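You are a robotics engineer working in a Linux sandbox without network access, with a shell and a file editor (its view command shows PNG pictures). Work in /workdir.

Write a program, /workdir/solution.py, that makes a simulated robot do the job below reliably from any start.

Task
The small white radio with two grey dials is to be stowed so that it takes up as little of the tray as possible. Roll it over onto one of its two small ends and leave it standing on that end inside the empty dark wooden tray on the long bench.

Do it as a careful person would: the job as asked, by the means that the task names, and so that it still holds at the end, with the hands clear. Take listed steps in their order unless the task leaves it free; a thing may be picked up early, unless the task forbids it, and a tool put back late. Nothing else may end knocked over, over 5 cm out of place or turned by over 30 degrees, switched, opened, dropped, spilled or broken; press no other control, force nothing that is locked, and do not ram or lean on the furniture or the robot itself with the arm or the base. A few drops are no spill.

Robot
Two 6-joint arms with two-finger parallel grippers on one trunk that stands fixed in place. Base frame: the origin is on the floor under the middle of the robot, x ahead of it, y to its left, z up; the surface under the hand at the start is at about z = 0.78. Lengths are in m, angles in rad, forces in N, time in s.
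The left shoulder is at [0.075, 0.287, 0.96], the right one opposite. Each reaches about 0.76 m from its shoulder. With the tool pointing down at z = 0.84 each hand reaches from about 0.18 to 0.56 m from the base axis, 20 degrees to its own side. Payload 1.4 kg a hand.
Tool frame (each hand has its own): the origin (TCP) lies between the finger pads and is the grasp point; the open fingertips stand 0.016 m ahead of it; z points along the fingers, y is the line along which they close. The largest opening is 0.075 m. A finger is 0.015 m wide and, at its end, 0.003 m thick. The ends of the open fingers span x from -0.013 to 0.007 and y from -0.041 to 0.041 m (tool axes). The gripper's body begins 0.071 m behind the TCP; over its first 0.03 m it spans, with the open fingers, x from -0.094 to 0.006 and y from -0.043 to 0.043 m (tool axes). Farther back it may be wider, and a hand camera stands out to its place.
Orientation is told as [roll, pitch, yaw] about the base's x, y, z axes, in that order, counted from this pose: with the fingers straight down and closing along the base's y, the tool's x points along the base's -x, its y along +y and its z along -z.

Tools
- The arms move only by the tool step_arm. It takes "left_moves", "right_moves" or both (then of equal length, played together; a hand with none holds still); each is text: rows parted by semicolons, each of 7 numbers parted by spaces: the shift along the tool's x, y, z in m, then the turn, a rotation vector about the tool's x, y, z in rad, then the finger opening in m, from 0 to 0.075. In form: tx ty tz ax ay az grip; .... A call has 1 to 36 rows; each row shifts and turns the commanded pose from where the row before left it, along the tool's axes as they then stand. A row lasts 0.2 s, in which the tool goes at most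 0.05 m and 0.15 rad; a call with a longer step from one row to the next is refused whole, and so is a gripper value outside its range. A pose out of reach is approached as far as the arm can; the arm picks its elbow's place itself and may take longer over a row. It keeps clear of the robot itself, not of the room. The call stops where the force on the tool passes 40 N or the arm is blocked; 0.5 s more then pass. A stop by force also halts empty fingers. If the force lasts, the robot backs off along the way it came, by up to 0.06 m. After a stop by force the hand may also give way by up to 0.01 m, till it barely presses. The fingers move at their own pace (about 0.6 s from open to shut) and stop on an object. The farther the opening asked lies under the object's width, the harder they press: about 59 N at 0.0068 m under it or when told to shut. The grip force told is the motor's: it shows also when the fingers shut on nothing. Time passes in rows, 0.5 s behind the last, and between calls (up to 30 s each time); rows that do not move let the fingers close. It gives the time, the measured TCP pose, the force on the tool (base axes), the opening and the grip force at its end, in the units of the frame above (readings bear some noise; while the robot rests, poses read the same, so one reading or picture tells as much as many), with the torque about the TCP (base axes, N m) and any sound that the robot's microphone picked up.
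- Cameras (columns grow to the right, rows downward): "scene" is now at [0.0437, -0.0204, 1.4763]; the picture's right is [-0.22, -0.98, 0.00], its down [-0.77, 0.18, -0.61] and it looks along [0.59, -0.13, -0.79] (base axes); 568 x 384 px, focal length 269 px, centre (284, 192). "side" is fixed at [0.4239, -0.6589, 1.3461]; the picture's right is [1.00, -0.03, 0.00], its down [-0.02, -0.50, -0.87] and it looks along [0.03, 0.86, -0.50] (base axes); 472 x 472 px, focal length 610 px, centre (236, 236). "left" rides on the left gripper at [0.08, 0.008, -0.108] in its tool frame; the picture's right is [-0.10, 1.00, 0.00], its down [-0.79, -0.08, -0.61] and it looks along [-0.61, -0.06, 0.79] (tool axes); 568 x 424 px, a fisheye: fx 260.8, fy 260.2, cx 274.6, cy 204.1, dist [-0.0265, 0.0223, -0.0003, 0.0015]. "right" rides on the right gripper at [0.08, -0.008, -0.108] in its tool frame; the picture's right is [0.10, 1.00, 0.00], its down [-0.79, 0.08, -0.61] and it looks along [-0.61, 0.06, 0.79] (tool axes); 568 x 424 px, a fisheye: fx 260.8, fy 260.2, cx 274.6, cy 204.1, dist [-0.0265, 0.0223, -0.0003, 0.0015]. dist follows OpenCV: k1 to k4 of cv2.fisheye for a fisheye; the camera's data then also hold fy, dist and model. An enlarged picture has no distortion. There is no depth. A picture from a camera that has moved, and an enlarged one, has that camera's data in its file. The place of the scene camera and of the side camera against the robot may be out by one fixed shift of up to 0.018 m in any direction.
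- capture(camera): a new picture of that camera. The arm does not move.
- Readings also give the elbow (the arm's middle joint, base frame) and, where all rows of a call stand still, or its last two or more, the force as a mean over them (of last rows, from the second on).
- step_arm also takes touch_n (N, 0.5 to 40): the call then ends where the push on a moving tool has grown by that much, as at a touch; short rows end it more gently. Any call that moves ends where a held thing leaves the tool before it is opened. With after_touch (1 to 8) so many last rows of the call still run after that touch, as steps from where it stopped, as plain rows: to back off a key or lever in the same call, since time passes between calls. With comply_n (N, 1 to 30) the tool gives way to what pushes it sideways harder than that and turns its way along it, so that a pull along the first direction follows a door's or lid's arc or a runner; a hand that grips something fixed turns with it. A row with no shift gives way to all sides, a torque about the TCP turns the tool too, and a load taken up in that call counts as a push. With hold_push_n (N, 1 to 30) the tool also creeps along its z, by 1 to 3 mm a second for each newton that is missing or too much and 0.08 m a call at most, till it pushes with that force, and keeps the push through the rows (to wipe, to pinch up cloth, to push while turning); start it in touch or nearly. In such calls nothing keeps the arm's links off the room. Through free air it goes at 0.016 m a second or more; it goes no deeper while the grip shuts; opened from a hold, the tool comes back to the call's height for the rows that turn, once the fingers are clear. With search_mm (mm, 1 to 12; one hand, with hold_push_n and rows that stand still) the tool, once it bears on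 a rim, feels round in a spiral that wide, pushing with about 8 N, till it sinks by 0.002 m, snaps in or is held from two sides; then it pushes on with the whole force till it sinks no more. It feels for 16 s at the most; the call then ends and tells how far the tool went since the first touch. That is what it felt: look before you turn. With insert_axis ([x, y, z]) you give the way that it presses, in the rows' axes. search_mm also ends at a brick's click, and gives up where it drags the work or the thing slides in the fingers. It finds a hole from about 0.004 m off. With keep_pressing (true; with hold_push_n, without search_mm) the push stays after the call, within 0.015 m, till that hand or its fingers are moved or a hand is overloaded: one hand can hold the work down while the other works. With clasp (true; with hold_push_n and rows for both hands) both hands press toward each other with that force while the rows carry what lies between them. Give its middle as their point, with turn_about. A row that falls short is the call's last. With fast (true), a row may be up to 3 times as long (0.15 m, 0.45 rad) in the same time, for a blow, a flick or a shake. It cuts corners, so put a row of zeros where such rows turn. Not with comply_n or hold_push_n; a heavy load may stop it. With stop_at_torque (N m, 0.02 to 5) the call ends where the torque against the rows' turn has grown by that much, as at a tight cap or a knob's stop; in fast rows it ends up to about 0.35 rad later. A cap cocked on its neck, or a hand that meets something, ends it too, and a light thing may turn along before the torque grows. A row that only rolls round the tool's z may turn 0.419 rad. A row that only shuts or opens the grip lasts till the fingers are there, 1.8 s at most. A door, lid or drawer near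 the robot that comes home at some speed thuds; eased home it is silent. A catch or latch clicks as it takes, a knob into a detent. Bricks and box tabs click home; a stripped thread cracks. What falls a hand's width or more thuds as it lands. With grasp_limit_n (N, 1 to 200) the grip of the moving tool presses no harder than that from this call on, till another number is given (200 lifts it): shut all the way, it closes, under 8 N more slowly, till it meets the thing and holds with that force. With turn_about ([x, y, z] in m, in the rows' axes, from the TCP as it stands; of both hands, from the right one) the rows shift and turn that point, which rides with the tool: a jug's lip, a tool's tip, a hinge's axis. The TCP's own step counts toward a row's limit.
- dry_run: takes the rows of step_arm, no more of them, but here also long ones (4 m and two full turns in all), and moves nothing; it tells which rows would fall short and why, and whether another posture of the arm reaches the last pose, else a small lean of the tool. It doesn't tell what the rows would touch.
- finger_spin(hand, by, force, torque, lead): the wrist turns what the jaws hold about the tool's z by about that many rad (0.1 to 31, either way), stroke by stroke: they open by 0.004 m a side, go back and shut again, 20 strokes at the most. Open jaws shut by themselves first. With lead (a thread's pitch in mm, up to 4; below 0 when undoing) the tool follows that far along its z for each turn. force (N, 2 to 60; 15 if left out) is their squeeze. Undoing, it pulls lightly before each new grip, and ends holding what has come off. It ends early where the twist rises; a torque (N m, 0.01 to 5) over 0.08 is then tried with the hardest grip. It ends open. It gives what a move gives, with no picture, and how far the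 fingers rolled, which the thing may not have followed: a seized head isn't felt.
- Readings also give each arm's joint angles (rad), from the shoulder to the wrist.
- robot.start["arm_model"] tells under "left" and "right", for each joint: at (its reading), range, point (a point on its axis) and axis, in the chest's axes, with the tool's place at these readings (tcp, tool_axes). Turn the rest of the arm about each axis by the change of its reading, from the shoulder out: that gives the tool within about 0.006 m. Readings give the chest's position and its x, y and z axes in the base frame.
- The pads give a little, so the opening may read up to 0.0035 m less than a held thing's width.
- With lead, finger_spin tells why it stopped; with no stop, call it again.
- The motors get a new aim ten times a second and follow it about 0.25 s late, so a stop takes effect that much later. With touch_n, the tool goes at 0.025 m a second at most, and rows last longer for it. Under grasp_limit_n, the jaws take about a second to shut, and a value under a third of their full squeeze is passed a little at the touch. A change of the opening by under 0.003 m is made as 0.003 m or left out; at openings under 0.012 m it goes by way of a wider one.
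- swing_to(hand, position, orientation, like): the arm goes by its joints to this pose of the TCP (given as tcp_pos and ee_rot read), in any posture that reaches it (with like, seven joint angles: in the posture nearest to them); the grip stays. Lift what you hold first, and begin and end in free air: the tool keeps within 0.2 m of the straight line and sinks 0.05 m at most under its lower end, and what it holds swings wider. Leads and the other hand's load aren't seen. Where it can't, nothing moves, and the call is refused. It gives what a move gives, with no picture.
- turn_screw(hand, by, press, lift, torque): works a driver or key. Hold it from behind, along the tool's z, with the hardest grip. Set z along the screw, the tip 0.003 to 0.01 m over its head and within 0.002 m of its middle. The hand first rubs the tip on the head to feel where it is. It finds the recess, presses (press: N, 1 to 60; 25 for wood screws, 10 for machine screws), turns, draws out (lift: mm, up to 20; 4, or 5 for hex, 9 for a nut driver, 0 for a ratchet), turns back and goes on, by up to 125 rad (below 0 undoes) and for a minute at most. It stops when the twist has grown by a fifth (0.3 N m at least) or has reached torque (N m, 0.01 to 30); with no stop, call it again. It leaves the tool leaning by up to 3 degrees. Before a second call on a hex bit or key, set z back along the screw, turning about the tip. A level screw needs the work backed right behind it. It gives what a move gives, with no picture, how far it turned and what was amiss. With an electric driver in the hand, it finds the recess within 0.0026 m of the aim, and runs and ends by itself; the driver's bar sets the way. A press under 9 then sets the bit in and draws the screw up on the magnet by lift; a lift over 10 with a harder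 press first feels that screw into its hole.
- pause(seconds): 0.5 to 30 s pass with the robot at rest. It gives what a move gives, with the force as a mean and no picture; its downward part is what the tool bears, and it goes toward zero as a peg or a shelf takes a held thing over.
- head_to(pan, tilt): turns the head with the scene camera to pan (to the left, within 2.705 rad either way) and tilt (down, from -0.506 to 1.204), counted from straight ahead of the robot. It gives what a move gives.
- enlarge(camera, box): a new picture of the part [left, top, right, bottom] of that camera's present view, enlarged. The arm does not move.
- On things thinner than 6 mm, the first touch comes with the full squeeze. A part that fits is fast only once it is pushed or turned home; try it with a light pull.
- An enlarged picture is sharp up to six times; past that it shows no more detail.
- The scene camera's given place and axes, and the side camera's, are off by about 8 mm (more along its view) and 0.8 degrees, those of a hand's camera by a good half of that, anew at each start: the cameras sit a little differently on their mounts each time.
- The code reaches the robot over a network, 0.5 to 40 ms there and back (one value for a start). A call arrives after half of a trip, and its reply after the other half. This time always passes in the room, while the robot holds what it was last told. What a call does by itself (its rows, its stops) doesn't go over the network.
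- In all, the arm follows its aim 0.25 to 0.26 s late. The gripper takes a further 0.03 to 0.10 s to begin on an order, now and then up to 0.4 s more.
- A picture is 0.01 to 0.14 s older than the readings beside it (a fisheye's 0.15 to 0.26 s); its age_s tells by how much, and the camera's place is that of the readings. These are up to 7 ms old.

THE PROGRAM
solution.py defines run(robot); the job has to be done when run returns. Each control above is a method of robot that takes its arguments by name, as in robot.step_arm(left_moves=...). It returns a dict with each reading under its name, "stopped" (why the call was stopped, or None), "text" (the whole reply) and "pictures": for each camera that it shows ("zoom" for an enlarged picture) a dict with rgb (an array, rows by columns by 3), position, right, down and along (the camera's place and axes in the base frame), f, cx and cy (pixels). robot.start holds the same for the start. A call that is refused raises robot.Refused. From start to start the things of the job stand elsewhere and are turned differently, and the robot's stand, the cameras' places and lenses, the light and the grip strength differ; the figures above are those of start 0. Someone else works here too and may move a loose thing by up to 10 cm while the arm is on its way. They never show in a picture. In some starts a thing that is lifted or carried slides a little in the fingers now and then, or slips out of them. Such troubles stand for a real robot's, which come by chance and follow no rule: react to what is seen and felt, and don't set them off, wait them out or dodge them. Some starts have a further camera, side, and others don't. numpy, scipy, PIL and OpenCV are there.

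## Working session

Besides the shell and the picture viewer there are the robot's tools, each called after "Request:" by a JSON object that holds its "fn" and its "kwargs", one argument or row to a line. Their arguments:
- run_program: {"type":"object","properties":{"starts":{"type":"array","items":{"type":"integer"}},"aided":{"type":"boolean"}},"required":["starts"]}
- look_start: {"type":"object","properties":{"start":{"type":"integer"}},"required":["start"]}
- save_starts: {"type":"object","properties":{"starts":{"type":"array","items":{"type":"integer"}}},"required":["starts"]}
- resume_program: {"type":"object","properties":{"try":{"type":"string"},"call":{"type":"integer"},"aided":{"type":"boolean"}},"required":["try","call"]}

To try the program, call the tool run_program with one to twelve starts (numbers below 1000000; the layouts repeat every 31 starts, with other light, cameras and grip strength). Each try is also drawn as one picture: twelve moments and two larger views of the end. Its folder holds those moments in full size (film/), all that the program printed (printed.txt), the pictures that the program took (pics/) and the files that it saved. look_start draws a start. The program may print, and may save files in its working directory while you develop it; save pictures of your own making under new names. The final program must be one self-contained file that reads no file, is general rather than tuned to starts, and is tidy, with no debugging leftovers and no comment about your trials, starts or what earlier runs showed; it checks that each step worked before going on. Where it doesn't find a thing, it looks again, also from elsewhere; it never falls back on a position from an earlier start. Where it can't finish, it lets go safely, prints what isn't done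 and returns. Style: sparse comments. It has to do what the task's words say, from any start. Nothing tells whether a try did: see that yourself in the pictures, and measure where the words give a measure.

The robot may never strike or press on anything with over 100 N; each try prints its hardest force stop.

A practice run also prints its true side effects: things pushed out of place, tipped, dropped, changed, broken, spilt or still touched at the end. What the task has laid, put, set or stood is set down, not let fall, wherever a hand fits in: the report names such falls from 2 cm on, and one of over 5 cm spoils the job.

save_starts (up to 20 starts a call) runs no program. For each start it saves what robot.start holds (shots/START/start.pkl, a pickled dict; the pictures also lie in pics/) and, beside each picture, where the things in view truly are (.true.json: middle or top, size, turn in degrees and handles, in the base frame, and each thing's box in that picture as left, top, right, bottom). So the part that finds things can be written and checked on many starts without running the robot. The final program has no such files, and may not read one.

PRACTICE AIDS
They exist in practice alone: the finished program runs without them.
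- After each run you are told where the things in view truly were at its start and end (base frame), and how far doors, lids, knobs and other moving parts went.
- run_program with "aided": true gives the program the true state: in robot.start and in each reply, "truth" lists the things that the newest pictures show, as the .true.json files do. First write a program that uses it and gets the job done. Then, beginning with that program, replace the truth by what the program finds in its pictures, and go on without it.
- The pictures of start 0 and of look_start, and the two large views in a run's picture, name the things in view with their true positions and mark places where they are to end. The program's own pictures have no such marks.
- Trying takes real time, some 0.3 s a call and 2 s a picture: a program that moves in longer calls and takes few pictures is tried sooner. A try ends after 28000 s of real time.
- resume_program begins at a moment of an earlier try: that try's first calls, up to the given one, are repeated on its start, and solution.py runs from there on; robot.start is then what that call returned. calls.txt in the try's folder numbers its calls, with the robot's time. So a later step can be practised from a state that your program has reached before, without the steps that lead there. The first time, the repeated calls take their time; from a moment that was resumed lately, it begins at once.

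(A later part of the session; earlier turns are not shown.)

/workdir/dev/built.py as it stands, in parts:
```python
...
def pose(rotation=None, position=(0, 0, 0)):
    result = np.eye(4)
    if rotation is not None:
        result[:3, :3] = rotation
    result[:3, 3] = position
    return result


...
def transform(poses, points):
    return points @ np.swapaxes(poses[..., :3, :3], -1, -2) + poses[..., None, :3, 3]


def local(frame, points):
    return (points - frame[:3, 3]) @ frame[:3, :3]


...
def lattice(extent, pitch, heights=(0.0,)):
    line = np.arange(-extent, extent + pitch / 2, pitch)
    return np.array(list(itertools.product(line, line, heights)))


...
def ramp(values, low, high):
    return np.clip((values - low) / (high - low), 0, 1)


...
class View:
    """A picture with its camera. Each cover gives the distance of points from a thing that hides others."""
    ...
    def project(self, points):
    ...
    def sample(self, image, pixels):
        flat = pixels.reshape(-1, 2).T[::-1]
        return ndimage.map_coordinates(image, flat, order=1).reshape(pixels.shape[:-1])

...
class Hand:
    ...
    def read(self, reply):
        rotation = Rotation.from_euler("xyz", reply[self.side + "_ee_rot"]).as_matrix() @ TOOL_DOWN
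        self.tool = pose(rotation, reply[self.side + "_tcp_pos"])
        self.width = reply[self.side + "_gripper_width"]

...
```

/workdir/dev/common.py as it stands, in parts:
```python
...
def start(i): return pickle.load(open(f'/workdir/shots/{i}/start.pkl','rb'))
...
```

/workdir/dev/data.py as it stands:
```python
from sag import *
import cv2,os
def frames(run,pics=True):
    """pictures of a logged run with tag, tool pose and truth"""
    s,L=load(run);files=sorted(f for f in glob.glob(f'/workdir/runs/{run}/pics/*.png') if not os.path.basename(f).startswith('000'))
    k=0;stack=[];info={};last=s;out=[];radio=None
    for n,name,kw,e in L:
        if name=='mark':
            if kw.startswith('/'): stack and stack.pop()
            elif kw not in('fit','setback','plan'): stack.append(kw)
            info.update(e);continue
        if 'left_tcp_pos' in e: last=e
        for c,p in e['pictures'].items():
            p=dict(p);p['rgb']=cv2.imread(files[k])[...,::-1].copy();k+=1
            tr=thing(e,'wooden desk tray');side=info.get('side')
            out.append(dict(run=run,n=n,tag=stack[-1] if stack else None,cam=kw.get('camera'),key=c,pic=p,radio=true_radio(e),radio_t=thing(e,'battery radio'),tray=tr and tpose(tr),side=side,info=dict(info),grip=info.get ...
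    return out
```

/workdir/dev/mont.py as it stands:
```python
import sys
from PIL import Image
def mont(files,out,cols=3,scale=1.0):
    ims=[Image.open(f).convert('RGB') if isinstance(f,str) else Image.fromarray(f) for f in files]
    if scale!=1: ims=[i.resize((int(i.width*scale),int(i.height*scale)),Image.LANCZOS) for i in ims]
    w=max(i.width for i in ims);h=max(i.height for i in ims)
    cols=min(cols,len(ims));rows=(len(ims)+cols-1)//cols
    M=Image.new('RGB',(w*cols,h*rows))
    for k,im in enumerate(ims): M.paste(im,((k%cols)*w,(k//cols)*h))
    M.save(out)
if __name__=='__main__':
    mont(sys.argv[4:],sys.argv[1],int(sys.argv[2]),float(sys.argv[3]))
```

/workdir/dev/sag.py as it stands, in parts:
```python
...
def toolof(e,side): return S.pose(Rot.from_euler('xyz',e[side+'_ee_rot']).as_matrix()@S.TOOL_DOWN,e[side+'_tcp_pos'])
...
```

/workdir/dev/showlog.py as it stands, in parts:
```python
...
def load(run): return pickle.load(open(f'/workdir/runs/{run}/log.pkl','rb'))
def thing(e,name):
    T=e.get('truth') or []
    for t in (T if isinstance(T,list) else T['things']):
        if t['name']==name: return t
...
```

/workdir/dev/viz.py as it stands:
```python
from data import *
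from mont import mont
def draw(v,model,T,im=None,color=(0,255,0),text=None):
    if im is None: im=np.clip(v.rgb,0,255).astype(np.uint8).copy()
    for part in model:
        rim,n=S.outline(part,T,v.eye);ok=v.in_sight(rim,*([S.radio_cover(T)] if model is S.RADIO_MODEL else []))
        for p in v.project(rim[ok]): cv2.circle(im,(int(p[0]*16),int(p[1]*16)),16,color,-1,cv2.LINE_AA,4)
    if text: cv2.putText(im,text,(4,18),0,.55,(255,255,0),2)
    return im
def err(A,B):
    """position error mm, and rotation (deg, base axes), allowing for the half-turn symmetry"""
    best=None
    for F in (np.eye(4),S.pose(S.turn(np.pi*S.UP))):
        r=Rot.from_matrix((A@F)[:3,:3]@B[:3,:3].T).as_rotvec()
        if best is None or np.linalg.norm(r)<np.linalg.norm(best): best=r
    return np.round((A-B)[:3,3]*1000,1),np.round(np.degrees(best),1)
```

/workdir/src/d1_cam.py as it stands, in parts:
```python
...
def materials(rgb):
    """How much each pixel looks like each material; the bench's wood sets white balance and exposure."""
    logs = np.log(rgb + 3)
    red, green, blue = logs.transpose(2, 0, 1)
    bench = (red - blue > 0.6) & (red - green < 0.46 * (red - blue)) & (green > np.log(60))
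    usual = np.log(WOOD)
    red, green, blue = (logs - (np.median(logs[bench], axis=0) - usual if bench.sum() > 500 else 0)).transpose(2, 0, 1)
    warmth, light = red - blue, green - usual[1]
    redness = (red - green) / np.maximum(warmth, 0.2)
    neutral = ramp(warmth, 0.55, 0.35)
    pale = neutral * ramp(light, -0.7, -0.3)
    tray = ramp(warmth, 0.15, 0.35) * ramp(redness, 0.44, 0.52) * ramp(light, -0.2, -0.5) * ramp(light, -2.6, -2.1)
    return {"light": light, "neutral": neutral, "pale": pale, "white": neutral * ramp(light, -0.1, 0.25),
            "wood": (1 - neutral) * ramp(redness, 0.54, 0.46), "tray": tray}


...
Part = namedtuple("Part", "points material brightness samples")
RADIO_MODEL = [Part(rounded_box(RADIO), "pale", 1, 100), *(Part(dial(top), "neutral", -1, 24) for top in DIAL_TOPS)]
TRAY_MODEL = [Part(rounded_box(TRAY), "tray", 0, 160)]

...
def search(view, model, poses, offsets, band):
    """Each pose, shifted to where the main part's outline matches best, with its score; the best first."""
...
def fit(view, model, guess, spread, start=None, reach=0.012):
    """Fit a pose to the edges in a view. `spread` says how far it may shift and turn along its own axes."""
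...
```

View /workdir/dev/m.png

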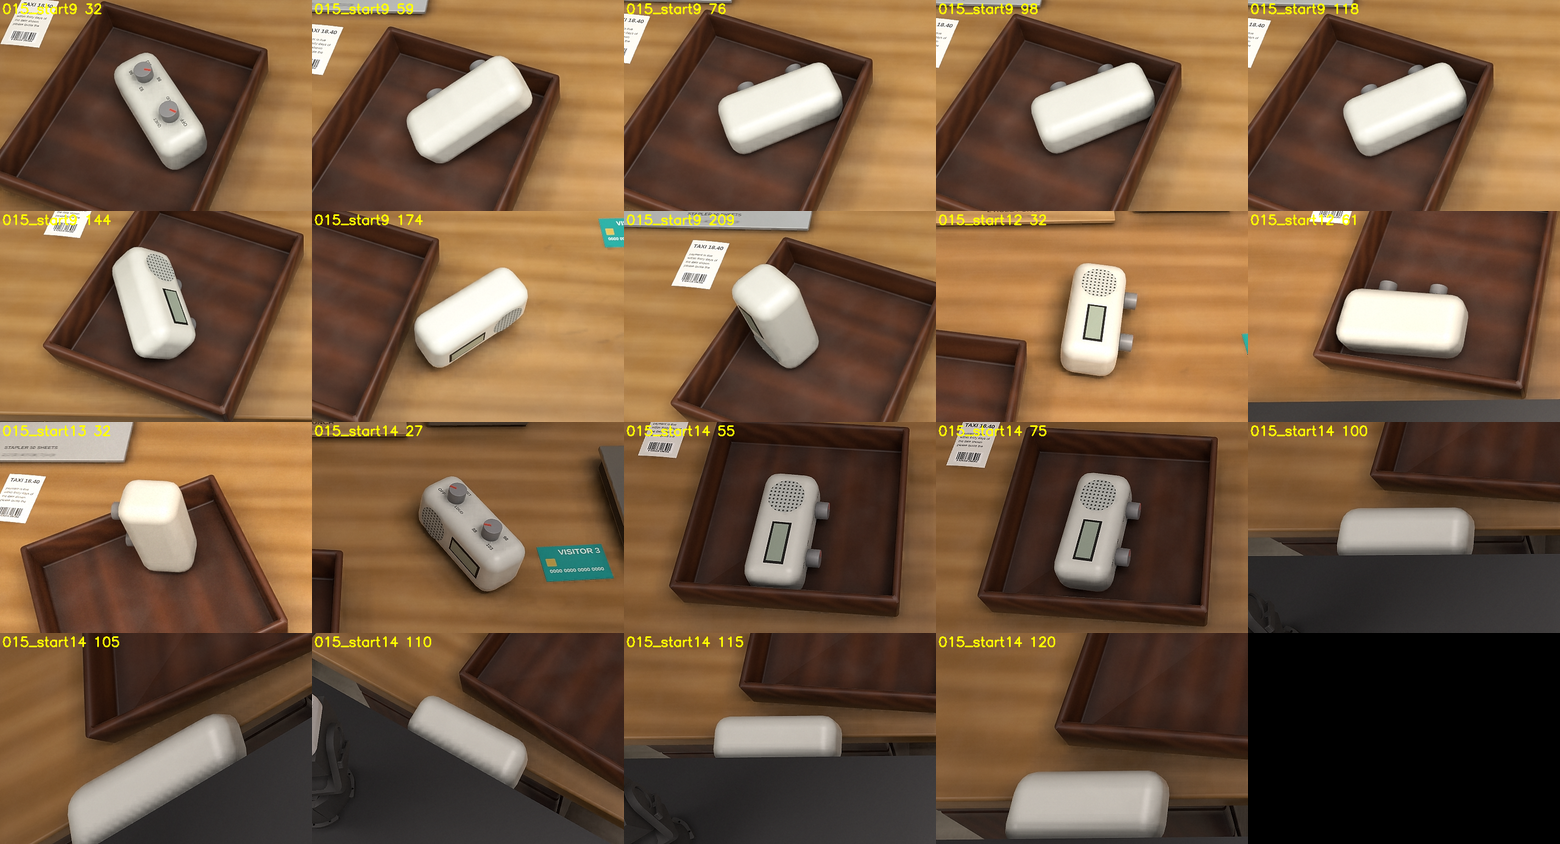

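```bash
cd /workdir/dev && cat > t13.py <<'EOF'
from viz import *
ims=[]
for run,ns in (('015_start9',(60,69)),('015_start9',(99,111)),('015_start14',(56,68)),('015_start14',(76,88))):
    s,L=load(run)
    F=[f for f in frames(run) if ns[0]<=f['n']<=ns[1] and f['tag']=='sight_radio']
    ims.append(F[-1]['pic']['rgb']);ims.append(F[-2]['pic']['rgb'])
    side=F[0]['side'];print(run,side)
    for n,name,kw,e in L:
        if not ns[0]<=n<=ns[1]: continue
        if name!='mark' and 'left_tcp_pos' in e: last=e;T=toolof(e,side)
        if name=='capture': print('   ',n,'true',thing(e,'battery radio')['centre'],thing(e,'battery radio')['yaw'])
        if name=='step_arm': print('   ',n,'rows',kw[side+'_moves'].count(';')+1,np.round(T[:3,3],4),e[side+'_contact_force'])
        if name=='mark' and kw=='fit':
            G=np.linalg.inv(e['sighting'][0])@T;print('   ',n,'tool in radio',np.round(G[:3,3],4),'y',np.round(G[:3,1],2),np.round(e['sighting'][1],2),np.round(e['sighting'][2],2))
for run in ('015_start9','015_start14'):
    s,L=load(run);print([ (n,np.round(np.linalg.inv(e['grip'])[1,3],4)) for n,name,kw,e in L if kw=='/sight_grip'])
mont(ims,'m.png',4,.7)
EOF
python t13.py
```

```text
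015_start9 left
    60 rows 22 [0.3623 0.2113 0.9354] [2.5, 0.8, 0.2]
    62 true [0.39, 0.132, 0.838] 118.0
    62 tool in radio [0.0472 0.109  0.013 ] y [ 0.02 -0.03  1.  ] [1.   0.71 0.71] [0.93 0.64 0.61]
    63 rows 2 [0.3554 0.2003 0.9029] [1.9, 1.6, 1.9]
    64 true [0.39, 0.132, 0.838] 118.0
    64 tool in radio [0.0542 0.077  0.002 ] y [0.01 0.01 1.  ] [1.   0.67 0.67] [0.85 0.54 0.46]
    65 rows 6 [0.3704 0.168  0.8792] [-0.7, 2.6, 2.4]
    66 true [0.39, 0.132, 0.838] 118.0
    66 tool in radio [0.0283 0.0422 0.0027] y [-0.01  0.01  1.  ] [1.   0.62 0.62] [0.79 0.12 0.46]
    67 rows 6 [0.3835 0.1319 0.8732] [-9.4, 7.3, 13.1]
    68 rows 1 [0.3885 0.1267 0.8725] [-6.1, 7.1, 17.5]
    69 rows 1 [0.3883 0.1267 0.8724] [-4.0, 5.6, 18.1]
015_start9 left
    99 rows 22 [0.3766 0.1924 0.9182] [2.5, 1.0, 1.1]
    101 true [0.397, 0.123, 0.814] 116.0
    101 tool in radio [0.0718 0.0928 0.0123] y [-0.  0.  1.] [1.   0.71 0.71] [0.98 0.46 0.55]
    102 rows 2 [0.3738 0.1788 0.8938] [0.3, 1.6, 3.0]
    103 rows 1 [0.3707 0.1771 0.8901] [-0.4, 0.3, 1.7]
    104 true [0.397, 0.123, 0.814] 116.0
    104 tool in radio [0.0612 0.0656 0.002 ] y [0.01 0.   1.  ] [1.   0.54 0.62] [0.82 0.53 0.39]
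    105 rows 6 [0.3841 0.1482 0.8655] [-4.9, 2.4, 3.6]
    106 rows 1 [0.3908 0.1411 0.8658] [-1.4, 1.0, 5.4]
    107 rows 1 [0.3896 0.1397 0.8654] [-2.4, 0.9, 4.6]
    108 true [0.399, 0.121, 0.814] 117.0
    108 tool in radio [0.0206 0.0413 0.0036] y [-0.02  0.02  1.  ] [1.   0.5  0.62] [0.8  0.44 0.58]
    109 rows 7 [0.4179 0.1013 0.8658] [-2.5, 0.8, 9.1]
    110 rows 1 [0.42   0.1002 0.8646] [-1.3, -0.1, 14.5]
    111 rows 1 [0.4214 0.0995 0.8643] [-0.4, 0.6, 15.1]
015_start14 right
    56 rows 31 [0.2997 0.1351 0.9354] [0.1, -0.6, 1.5]
    58 true [0.34, 0.13, 0.814] 174.0
    58 tool in radio [ 0.0552 -0.1228 -0.0019] y [-0.02 -0.02 -1.  ] [0.72 0.67 0.67] [0.72 0.5  0.5 ]
    59 rows 3 [0.3005 0.1315 0.8869] [-2.6, -3.1, -1.2]
    60 rows 1 [0.3026 0.1316 0.8896] [-3.5, -5.9, -3.2]
    61 true [0.34, 0.13, 0.814] 174.0
    61 tool in radio [ 0.0527 -0.0765  0.0029] y [-0. -0. -1.] [0.66 0.71 0.67] [0.66 0.62 0.62]
    62 rows 3 [0.3232 0.1339 0.8655] [0.9, 8.3, 5.8]
    63 rows 1 [0.3231 0.1338 0.8645] [-2.9, 1.8, 8.4]
    64 rows 1 [0.3228 0.1338 0.8639] [-6.2, -8.0, 8.6]
    65 true [0.34, 0.13, 0.814] 174.0
    65 tool in radio [ 0.0324 -0.053  -0.0012] y [ 0.01 -0.01 -1.  ] [0.62 0.46 0.67] [0.62 0.25 0.62]
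    66 rows 7 [0.3368 0.1366 0.8636] [-7.6, -3.9, 13.9]
    67 rows 1 [0.3539 0.1403 0.863 ] [-7.0, -3.4, 19.2]
    68 rows 1 [0.354  0.1404 0.8629] [-6.3, -0.9, 21.6]
015_start14 left
    76 rows 22 [0.3222 0.136  0.9254] [3.3, -2.5, 1.2]
    78 true [0.356, 0.128, 0.814] 172.0
    78 tool in radio [ 0.038  -0.1148  0.0043] y [ 0.    0.04 -1.  ] [0.73 0.67 0.67] [0.73 0.53 0.47]
    79 rows 3 [0.312  0.1439 0.8862] [0.3, 0.0, 1.7]
    80 true [0.356, 0.128, 0.814] 172.0
    80 tool in radio [ 0.0492 -0.0762 -0.0032] y [ 0.    0.01 -1.  ] [0.73 0.62 0.62] [0.73 0.48 0.59]
    81 rows 6 [0.3379 0.1392 0.847 ] [-0.5, -0.5, 2.1]
    82 true [0.356, 0.128, 0.814] 172.0
    82 tool in radio [ 0.0225 -0.0366 -0.002 ] y [ 0.01 -0.01 -1.  ] [0.69 0.21 0.58] [0.66 0.12 0.54]
    83 rows 6 [0.3558 0.1371 0.8124] [-3.4, 0.2, 1.2]
    84 rows 1 [0.359  0.1364 0.8131] [-2.5, 0.7, 0.4]
    85 true [0.357, 0.129, 0.814] 172.0
    85 tool in radio [ 0.0022 -0.0011 -0.0027] y [-0. -0. -1.] [0.61 0.   0.38] [0.49 0.   0.37]
    86 rows 3 [0.3599 0.1359 0.8131] [-2.9, 0.8, 0.2]
    87 rows 3 [0.3594 0.1371 0.8147] [-1.3, 0.3, -8.8]
    88 rows 9 [0.3596 0.1369 0.9076] [0.8, 0.8, -6.0]
[(22, np.float64(0.0004)), (49, np.float64(-0.0005)), (134, np.float64(-0.0)), (159, np.float64(-0.0003)), (163, np.float64(0.0005)), (190, np.float64(0.0004)), (194, np.float64(0.0019)), (197, np.float64(0.0017)), (202, np.float64(0.0014))]
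[(44, np.float64(0.0065)), (90, np.float64(-0.0001))]
```

```bash
cd /workdir/dev && cat > t14.py <<'EOF'
from viz import *
from scipy import ndimage
def rect(view,tool,x0=-0.003):
    ys=np.arange(-0.065,0.0651,0.0005);zs=np.arange(0.024,-0.03,-0.0005)
    P=np.stack(np.broadcast_arrays(x0,ys[None],zs[:,None]),-1)
    px=view.project(S.transform(tool,P.reshape(-1,3))).reshape(*P.shape[:2],2)
    return np.stack([view.sample(c,px) for c in view.rgb.transpose(2,0,1)],-1)
def finger_offset(view,tool,x0=-0.003):
    ys=np.arange(-0.06,0.0601,0.00025)
    P=np.stack(np.broadcast_arrays(x0,ys,np.arange(-0.012,0.012,0.002)[:,None]),-1)
    px=view.project(S.transform(tool,P))
    dark=view.sample(view.maps['neutral']*S.ramp(view.maps['light'],-0.2,-0.6),px)
    g=np.gradient(dark,axis=1)
    m=-sum(np.convolve(r,r) for r in g);mid=np.linspace(ys[0],ys[-1],len(m));m[np.abs(mid)>0.008]=0
    return mid[np.argmax(m)],m.max()
if __name__=='__main__':
  ims=[]
  for run in [f'014_start{i}' for i in (6,7,8,9,10,11)]+[f'015_start{i}' for i in (12,13,14)]:
    s,L=load(run);F=[f for f in frames(run) if f['tag']=='sight_radio'][:4]
    gy=[np.linalg.inv(e['grip'])[1,3] for n,name,kw,e in L if kw=='/sight_grip'][:4]
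    print(run,F[0]['side'],'in hand',np.round(np.array(gy)*1000,1),'fingers',[tuple(np.round(np.array(finger_offset(S.View(f['pic']),f['tool']))*[1000,1],1).tolist()) for f in F])
    ims+=[np.clip(rect(S.View(f['pic']),f['tool']),0,255).astype(np.uint8) for f in (F[0],F[3])]
  mont(ims,'m.png',4,1.4)
EOF
python t14.py
```

```text
014_start6 right in hand [-5.  -3.9 -3.8 -3.7] fingers [(-5.9, 2.4), (-5.0, 4.1), (-5.4, 4.5), (-0.1, 0.7)]
014_start7 right in hand [3.2 4.1 4.2 4.3] fingers [(1.8, 1.6), (2.5, 1.6), (2.4, 2.6), (1.4, 1.1)]
014_start8 right in hand [-0.   0.  -0.   0.4] fingers [(0.6, 0.9), (-0.5, 3.4), (-1.0, 4.4), (3.9, 0.6)]
014_start9 left in hand [0.3] fingers [(0.0, 6.8), (-0.1, 6.4), (0.3, 4.1), (4.4, 1.5)]
014_start10 left in hand [1.3 0.7 1.  0.6] fingers [(2.0, 4.1), (2.3, 4.7), (2.1, 3.5), (-7.0, 0.8)]
014_start11 left in hand [0.  1.3 1.8 2.1] fingers [(1.9, 1.2), (0.8, 3.1), (0.8, 3.6), (-6.6, 0.9)]
015_start12 left in hand [1.  0.6] fingers [(2.4, 3.3), (0.9, 4.1), (1.1, 3.5), (0.6, 0.3)]
015_start13 left in hand [-0.4] fingers [(-0.7, 2.9), (-0.9, 3.4), (-0.6, 4.6), (-0.4, 1.6)]
015_start14 right in hand [ 6.5 -0.1] fingers [(7.9, 3.0), (4.8, 2.0), (7.6, 4.7), (5.1, 1.3)]
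```

View /workdir/dev/m.png

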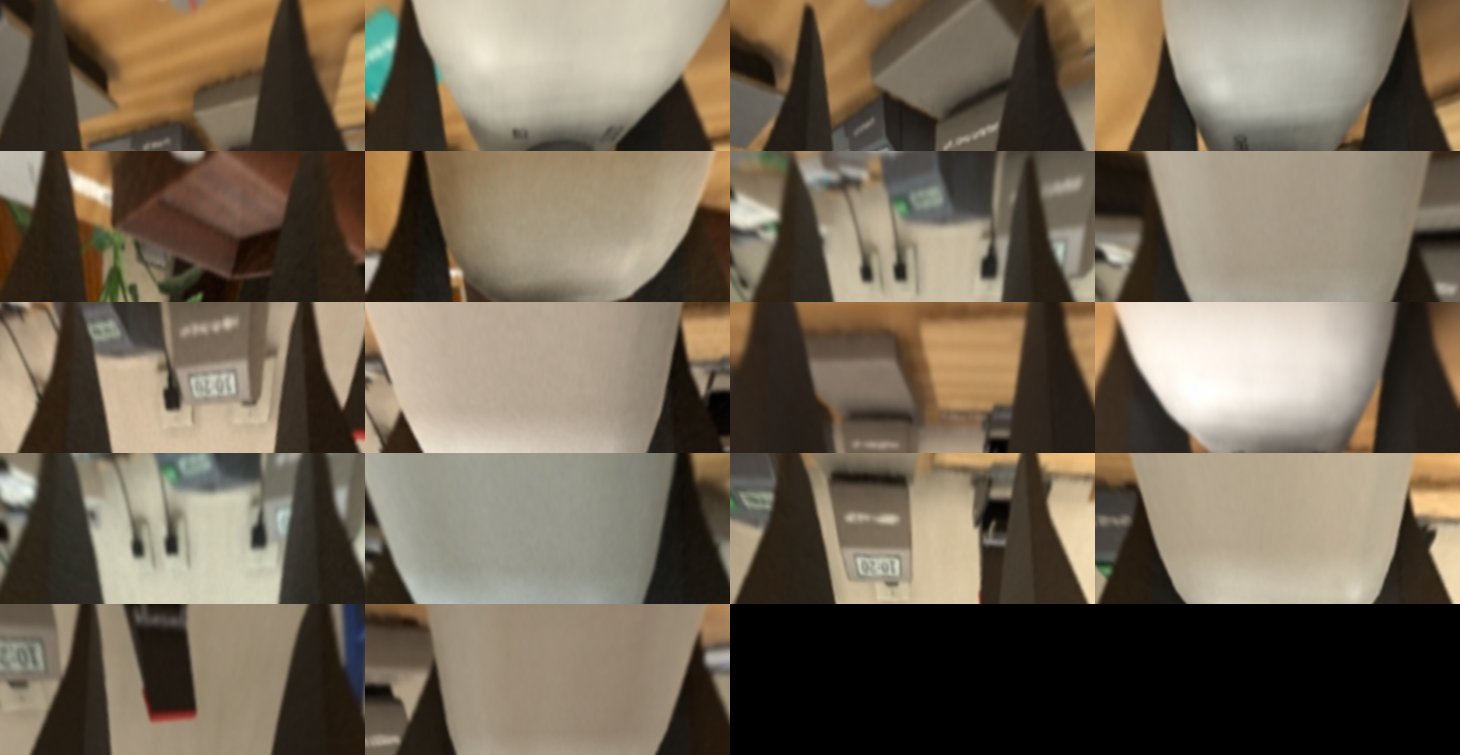

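```bash
cd /workdir && python - <<'EOF'
def sub(f,a,b):
    s=open(f).read(); assert s.count(a)==1,(f,a,s.count(a)); open(f,'w').write(s.replace(a,b))
f='src/d1_cam.py'
sub(f,'''"tray": tray}''','''"tray": tray, "dark": ramp(light, -0.3, -0.7)}''')
sub(f,'''TRAY_MODEL = [''','''FINGER_WEDGE = np.array([[-0.003, 0.038, 0.023], [-0.003, 0.040, 0.023], [-0.003, 0.031, -0.012], [-0.003, 0.048, -0.012]])
FINGER_MODEL = [Part(FINGER_WEDGE * [1, side, 1], "dark", -1, 60) for side in (-1, 1)]
TRAY_MODEL = [''')
EOF
cd dev && cat > t15.py <<'EOF'
from viz import *
from t14 import rect
from scipy import ndimage
from multiprocessing import Pool
V=[]
for i in range(31):
    s=start(i)
    for side in('left','right'): V.append((i,side,S.View(s['pictures'][side]),toolof(s,side)))
def one(v,T):
    st=S.search(v,S.FINGER_MODEL,[T],S.lattice(.012,.002)@v.pose[:3,:3].T,.002)[0][1]
    return S.fit(v,S.FINGER_MODEL,T,[.006]*3+[1e-4]*3,st,reach=.006)
if __name__=='__main__':
    R=[];O=[];ims=[]
    for i,side,v,T in V:
        sg=one(v,T);o=S.local(T,sg.pose[:3,3]);O.append([*o,*sg.found]);r=rect(v,sg.pose);R.append(r if side=='left' else r[:,::-1])
    O=np.array(O);print(np.round(O.mean(0),4),np.round(O.std(0),4),np.round(O.min(0),4),np.round(O.max(0),4))
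    R=np.array(R);D=np.log(R.mean(-1)+3);D=np.median(D,0);g=np.gradient(ndimage.gaussian_filter(D,.7),axis=1)
    ys=np.arange(-0.065,0.0651,0.0005);zs=np.arange(0.024,-0.03,-0.0005)
    for k in range(0,len(zs),8): print(round(zs[k],4),np.round([ys[:130][g[k,:130].argmin()],ys[:130][g[k,:130].argmax()],ys[130:][g[k,130:].argmin()],ys[130:][g[k,130:].argmax()]],4),np.round(D[k].min(),2))
    mont([np.median(R,0).astype(np.uint8)]+[np.clip(r,0,255).astype(np.uint8) for r in R],'m.png',6,1)
EOF
python t15.py
```

```text
[ 0.0039 -0.0013  0.0003  0.5786  0.2496] [0.0044 0.0044 0.004  0.1407 0.2284] [-0.0099 -0.0126 -0.0079  0.2263  0.    ] [0.0145 0.0112 0.0086 0.7336 0.7038]
0.024 [-0.0405 -0.039   0.039   0.0405] 4.58
0.02 [-0.0415 -0.038   0.037   0.0415] 3.99
0.016 [-0.042  -0.038   0.0365  0.042 ] 3.9
0.012 [-0.043  -0.0355  0.036   0.043 ] 3.84
0.008 [-0.044  -0.0345  0.035   0.0435] 3.84
0.004 [-0.0445 -0.034   0.034   0.0445] 3.83
-0.0 [-0.045  -0.0325  0.033   0.045 ] 3.8
-0.004 [-0.046  -0.032   0.033   0.0455] 3.79
-0.008 [-0.047  -0.0315  0.0325  0.046 ] 3.79
-0.012 [-0.049  -0.0305  0.032   0.058 ] 3.78
-0.016 [-0.0505 -0.0295  0.031   0.0555] 3.78
-0.02 [-0.0525 -0.0285  0.03    0.051 ] 3.77
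-0.024 [-0.0535 -0.028   0.0295  0.0535] 3.75
-0.028 [-0.0555 -0.027   0.029   0.0575] 3.73
```

View /workdir/dev/m.png

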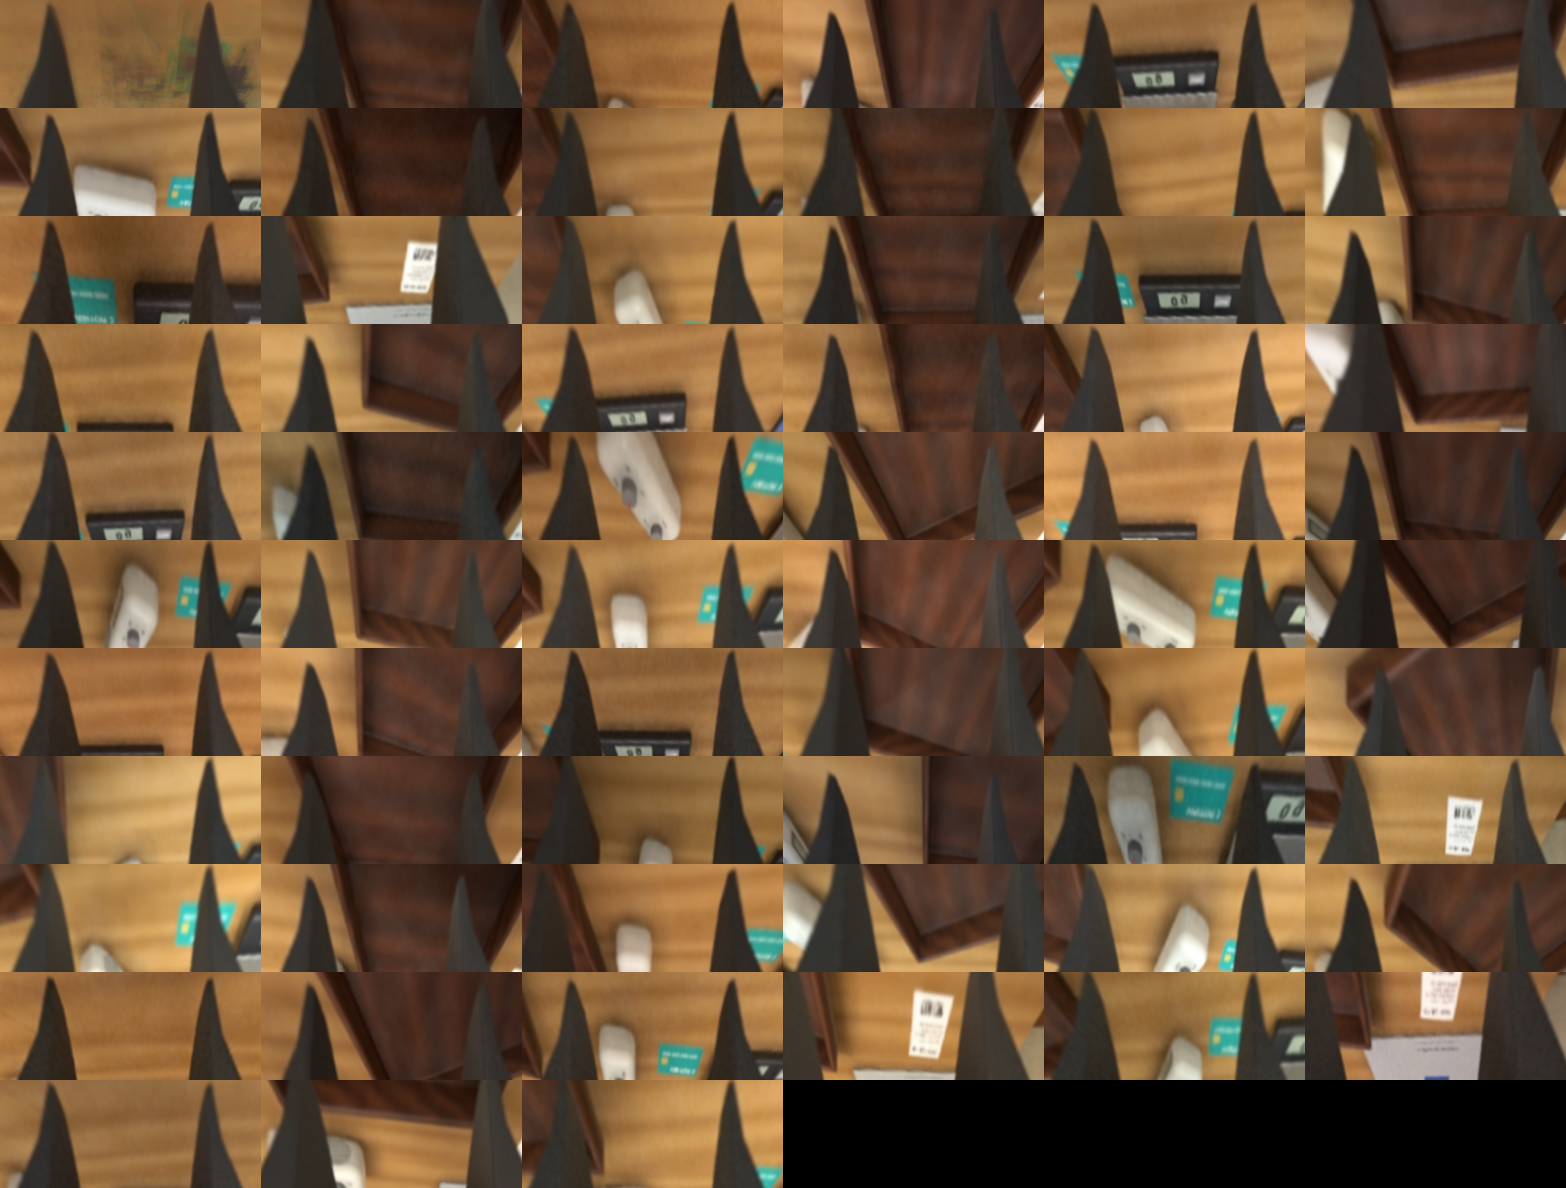

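```bash
cd /workdir && python - <<'EOF'
def sub(f,a,b):
    s=open(f).read(); assert s.count(a)==1,(f,a,s.count(a)); open(f,'w').write(s.replace(a,b))
f='src/d1_cam.py'
sub(f,'''"tray": tray, "dark": ramp(light, -0.3, -0.7)}''','''"tray": tray,
            "finger": ramp(light, -0.2, -0.6) * ramp(red - green, 0.3, 0.15)}''')
sub(f,'''np.array([[-0.003, 0.038, 0.023], [-0.003, 0.040, 0.023], [-0.003, 0.031, -0.012], [-0.003, 0.048, -0.012]])''','''np.array([[-3, 37.5, 16], [-3, 40.5, 16], [-18, 37.5, 1], [0, 47, -12]]) / 1000''')
sub(f,'"dark", -1, 60','"finger", -1, 60')
EOF
cd dev && cat > t16.py <<'EOF'
from viz import *
def one(v,T,reach=.015): return S.fit(v,S.FINGER_MODEL,T,[.005]*3+[1e-4]*3,reach=reach)
O=[]
for i in range(31):
    s=start(i)
    for side in('left','right'):
        T=toolof(s,side);sg=one(S.View(s['pictures'][side]),T);O.append([*S.local(T,sg.pose[:3,3]),*sg.found])
O=np.array(O);print(np.round(O.mean(0),4),np.round(O.std(0),4),np.round(O.min(0),4),np.round(O.max(0),4));print(np.sort(np.round(O[:,3:].min(1),2)))
for run in [f'014_start{i}' for i in (6,7,8,9,10,11)]+[f'015_start{i}' for i in (12,13,14)]:
    s,L=load(run);F=[f for f in frames(run) if f['tag']=='sight_radio'][:3];side=F[0]['side']
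    gy=[np.linalg.inv(e['grip'])[1,3] for n,name,kw,e in L if kw=='/sight_grip'][:3]
    s0=start(int(run.split('start')[1]));views=[(S.View(s0['pictures'][side]),toolof(s0,side))]+[(S.View(f['pic']),f['tool']) for f in F]
    out=[]
    for v,T in views: sg=one(v,T);out.append(f"{np.round(S.local(T,sg.pose[:3,3])*1000,1)} {sg.found.min():.2f}")
    print(run,np.round(np.array(gy)*1000,1),' | '.join(out))
EOF
python t16.py
```

```text
[ 0.0055 -0.0001  0.0043  0.5603  0.5725] [0.0039 0.0023 0.0045 0.043  0.06  ] [-0.0014 -0.0055 -0.008   0.4655  0.4136] [0.0169 0.0073 0.0148 0.6407 0.6833]
[0.41 0.45 0.46 0.47 0.47 0.48 0.48 0.49 0.49 0.5  0.5  0.5  0.51 0.51 0.51 0.52 0.52 0.52 0.52 0.52 0.52 0.52 0.52 0.53 0.53 0.53 0.53 0.53 0.53 0.53 0.53 0.53 0.53 0.54 0.54 0.54 0.54 0.54 0.54
 0.54 0.55 0.55 0.55 0.55 0.55 0.55 0.55 0.55 0.55 0.55 0.55 0.55 0.55 0.56 0.56 0.56 0.56 0.56 0.57 0.57 0.59 0.59]
014_start6 [-5.  -3.9 -3.8] [ 6.4 -5.5  4.2] 0.55 | [ 5.3 -5.4  4.3] 0.47 | [ 5.  -5.4  3.5] 0.39 | [ 6.1 -5.3  4.1] 0.51
014_start7 [3.2 4.1 4.2] [1.1 3.3 4.9] 0.55 | [-0.3  3.4  4. ] 0.44 | [0.7 3.1 4.5] 0.43 | [-0.5  3.4  4.2] 0.48
014_start8 [-0.  0. -0.] [ 9.5 -1.  -2.8] 0.54 | [ 7.4 -0.7 -5.6] 0.27 | [ 5.7 -0.5 -7.2] 0.42 | [ 5.2 -0.6 -7.7] 0.50
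014_start9 [0.3] [ 3.5 -0.5 -1.2] 0.56 | [-2.9  0.2 -5.3] 0.44 | [-3.  -0.3 -5.7] 0.38 | [ 2.3  0.4 -0.9] 0.47
014_start10 [1.3 0.7 1. ] [2.7 2.1 7.5] 0.54 | [-4.5  2.5  1.6] 0.45 | [-4.8  2.5  1. ] 0.38 | [-2.9  2.5  4. ] 0.27
014_start11 [0.  1.3 1.8] [15.1  0.6  2.2] 0.51 | [ 9.2  0.6 -4.5] 0.28 | [ 9.6  0.7 -4.3] 0.40 | [ 8.   0.6 -6.2] 0.39
015_start12 [1.  0.6] [9.7 1.2 1.1] 0.55 | [10.1  2.   1.8] 0.53 | [ 3.9  2.2 -4.2] 0.42 | [7.8 2.6 0.2] 0.40
015_start13 [-0.4] [ 4.1 -0.4  6.9] 0.52 | [ 2.7 -0.3  6.4] 0.33 | [-1.5 -1.5  7.5] 0.39 | [2.8 0.  6.7] 0.37
015_start14 [ 6.5 -0.1] [ 1.6  7.3 10.9] 0.51 | [-3.8  6.8  6.1] 0.42 | [1.  5.1 2.9] 0.38 | [0.6 4.8 4. ] 0.39
```

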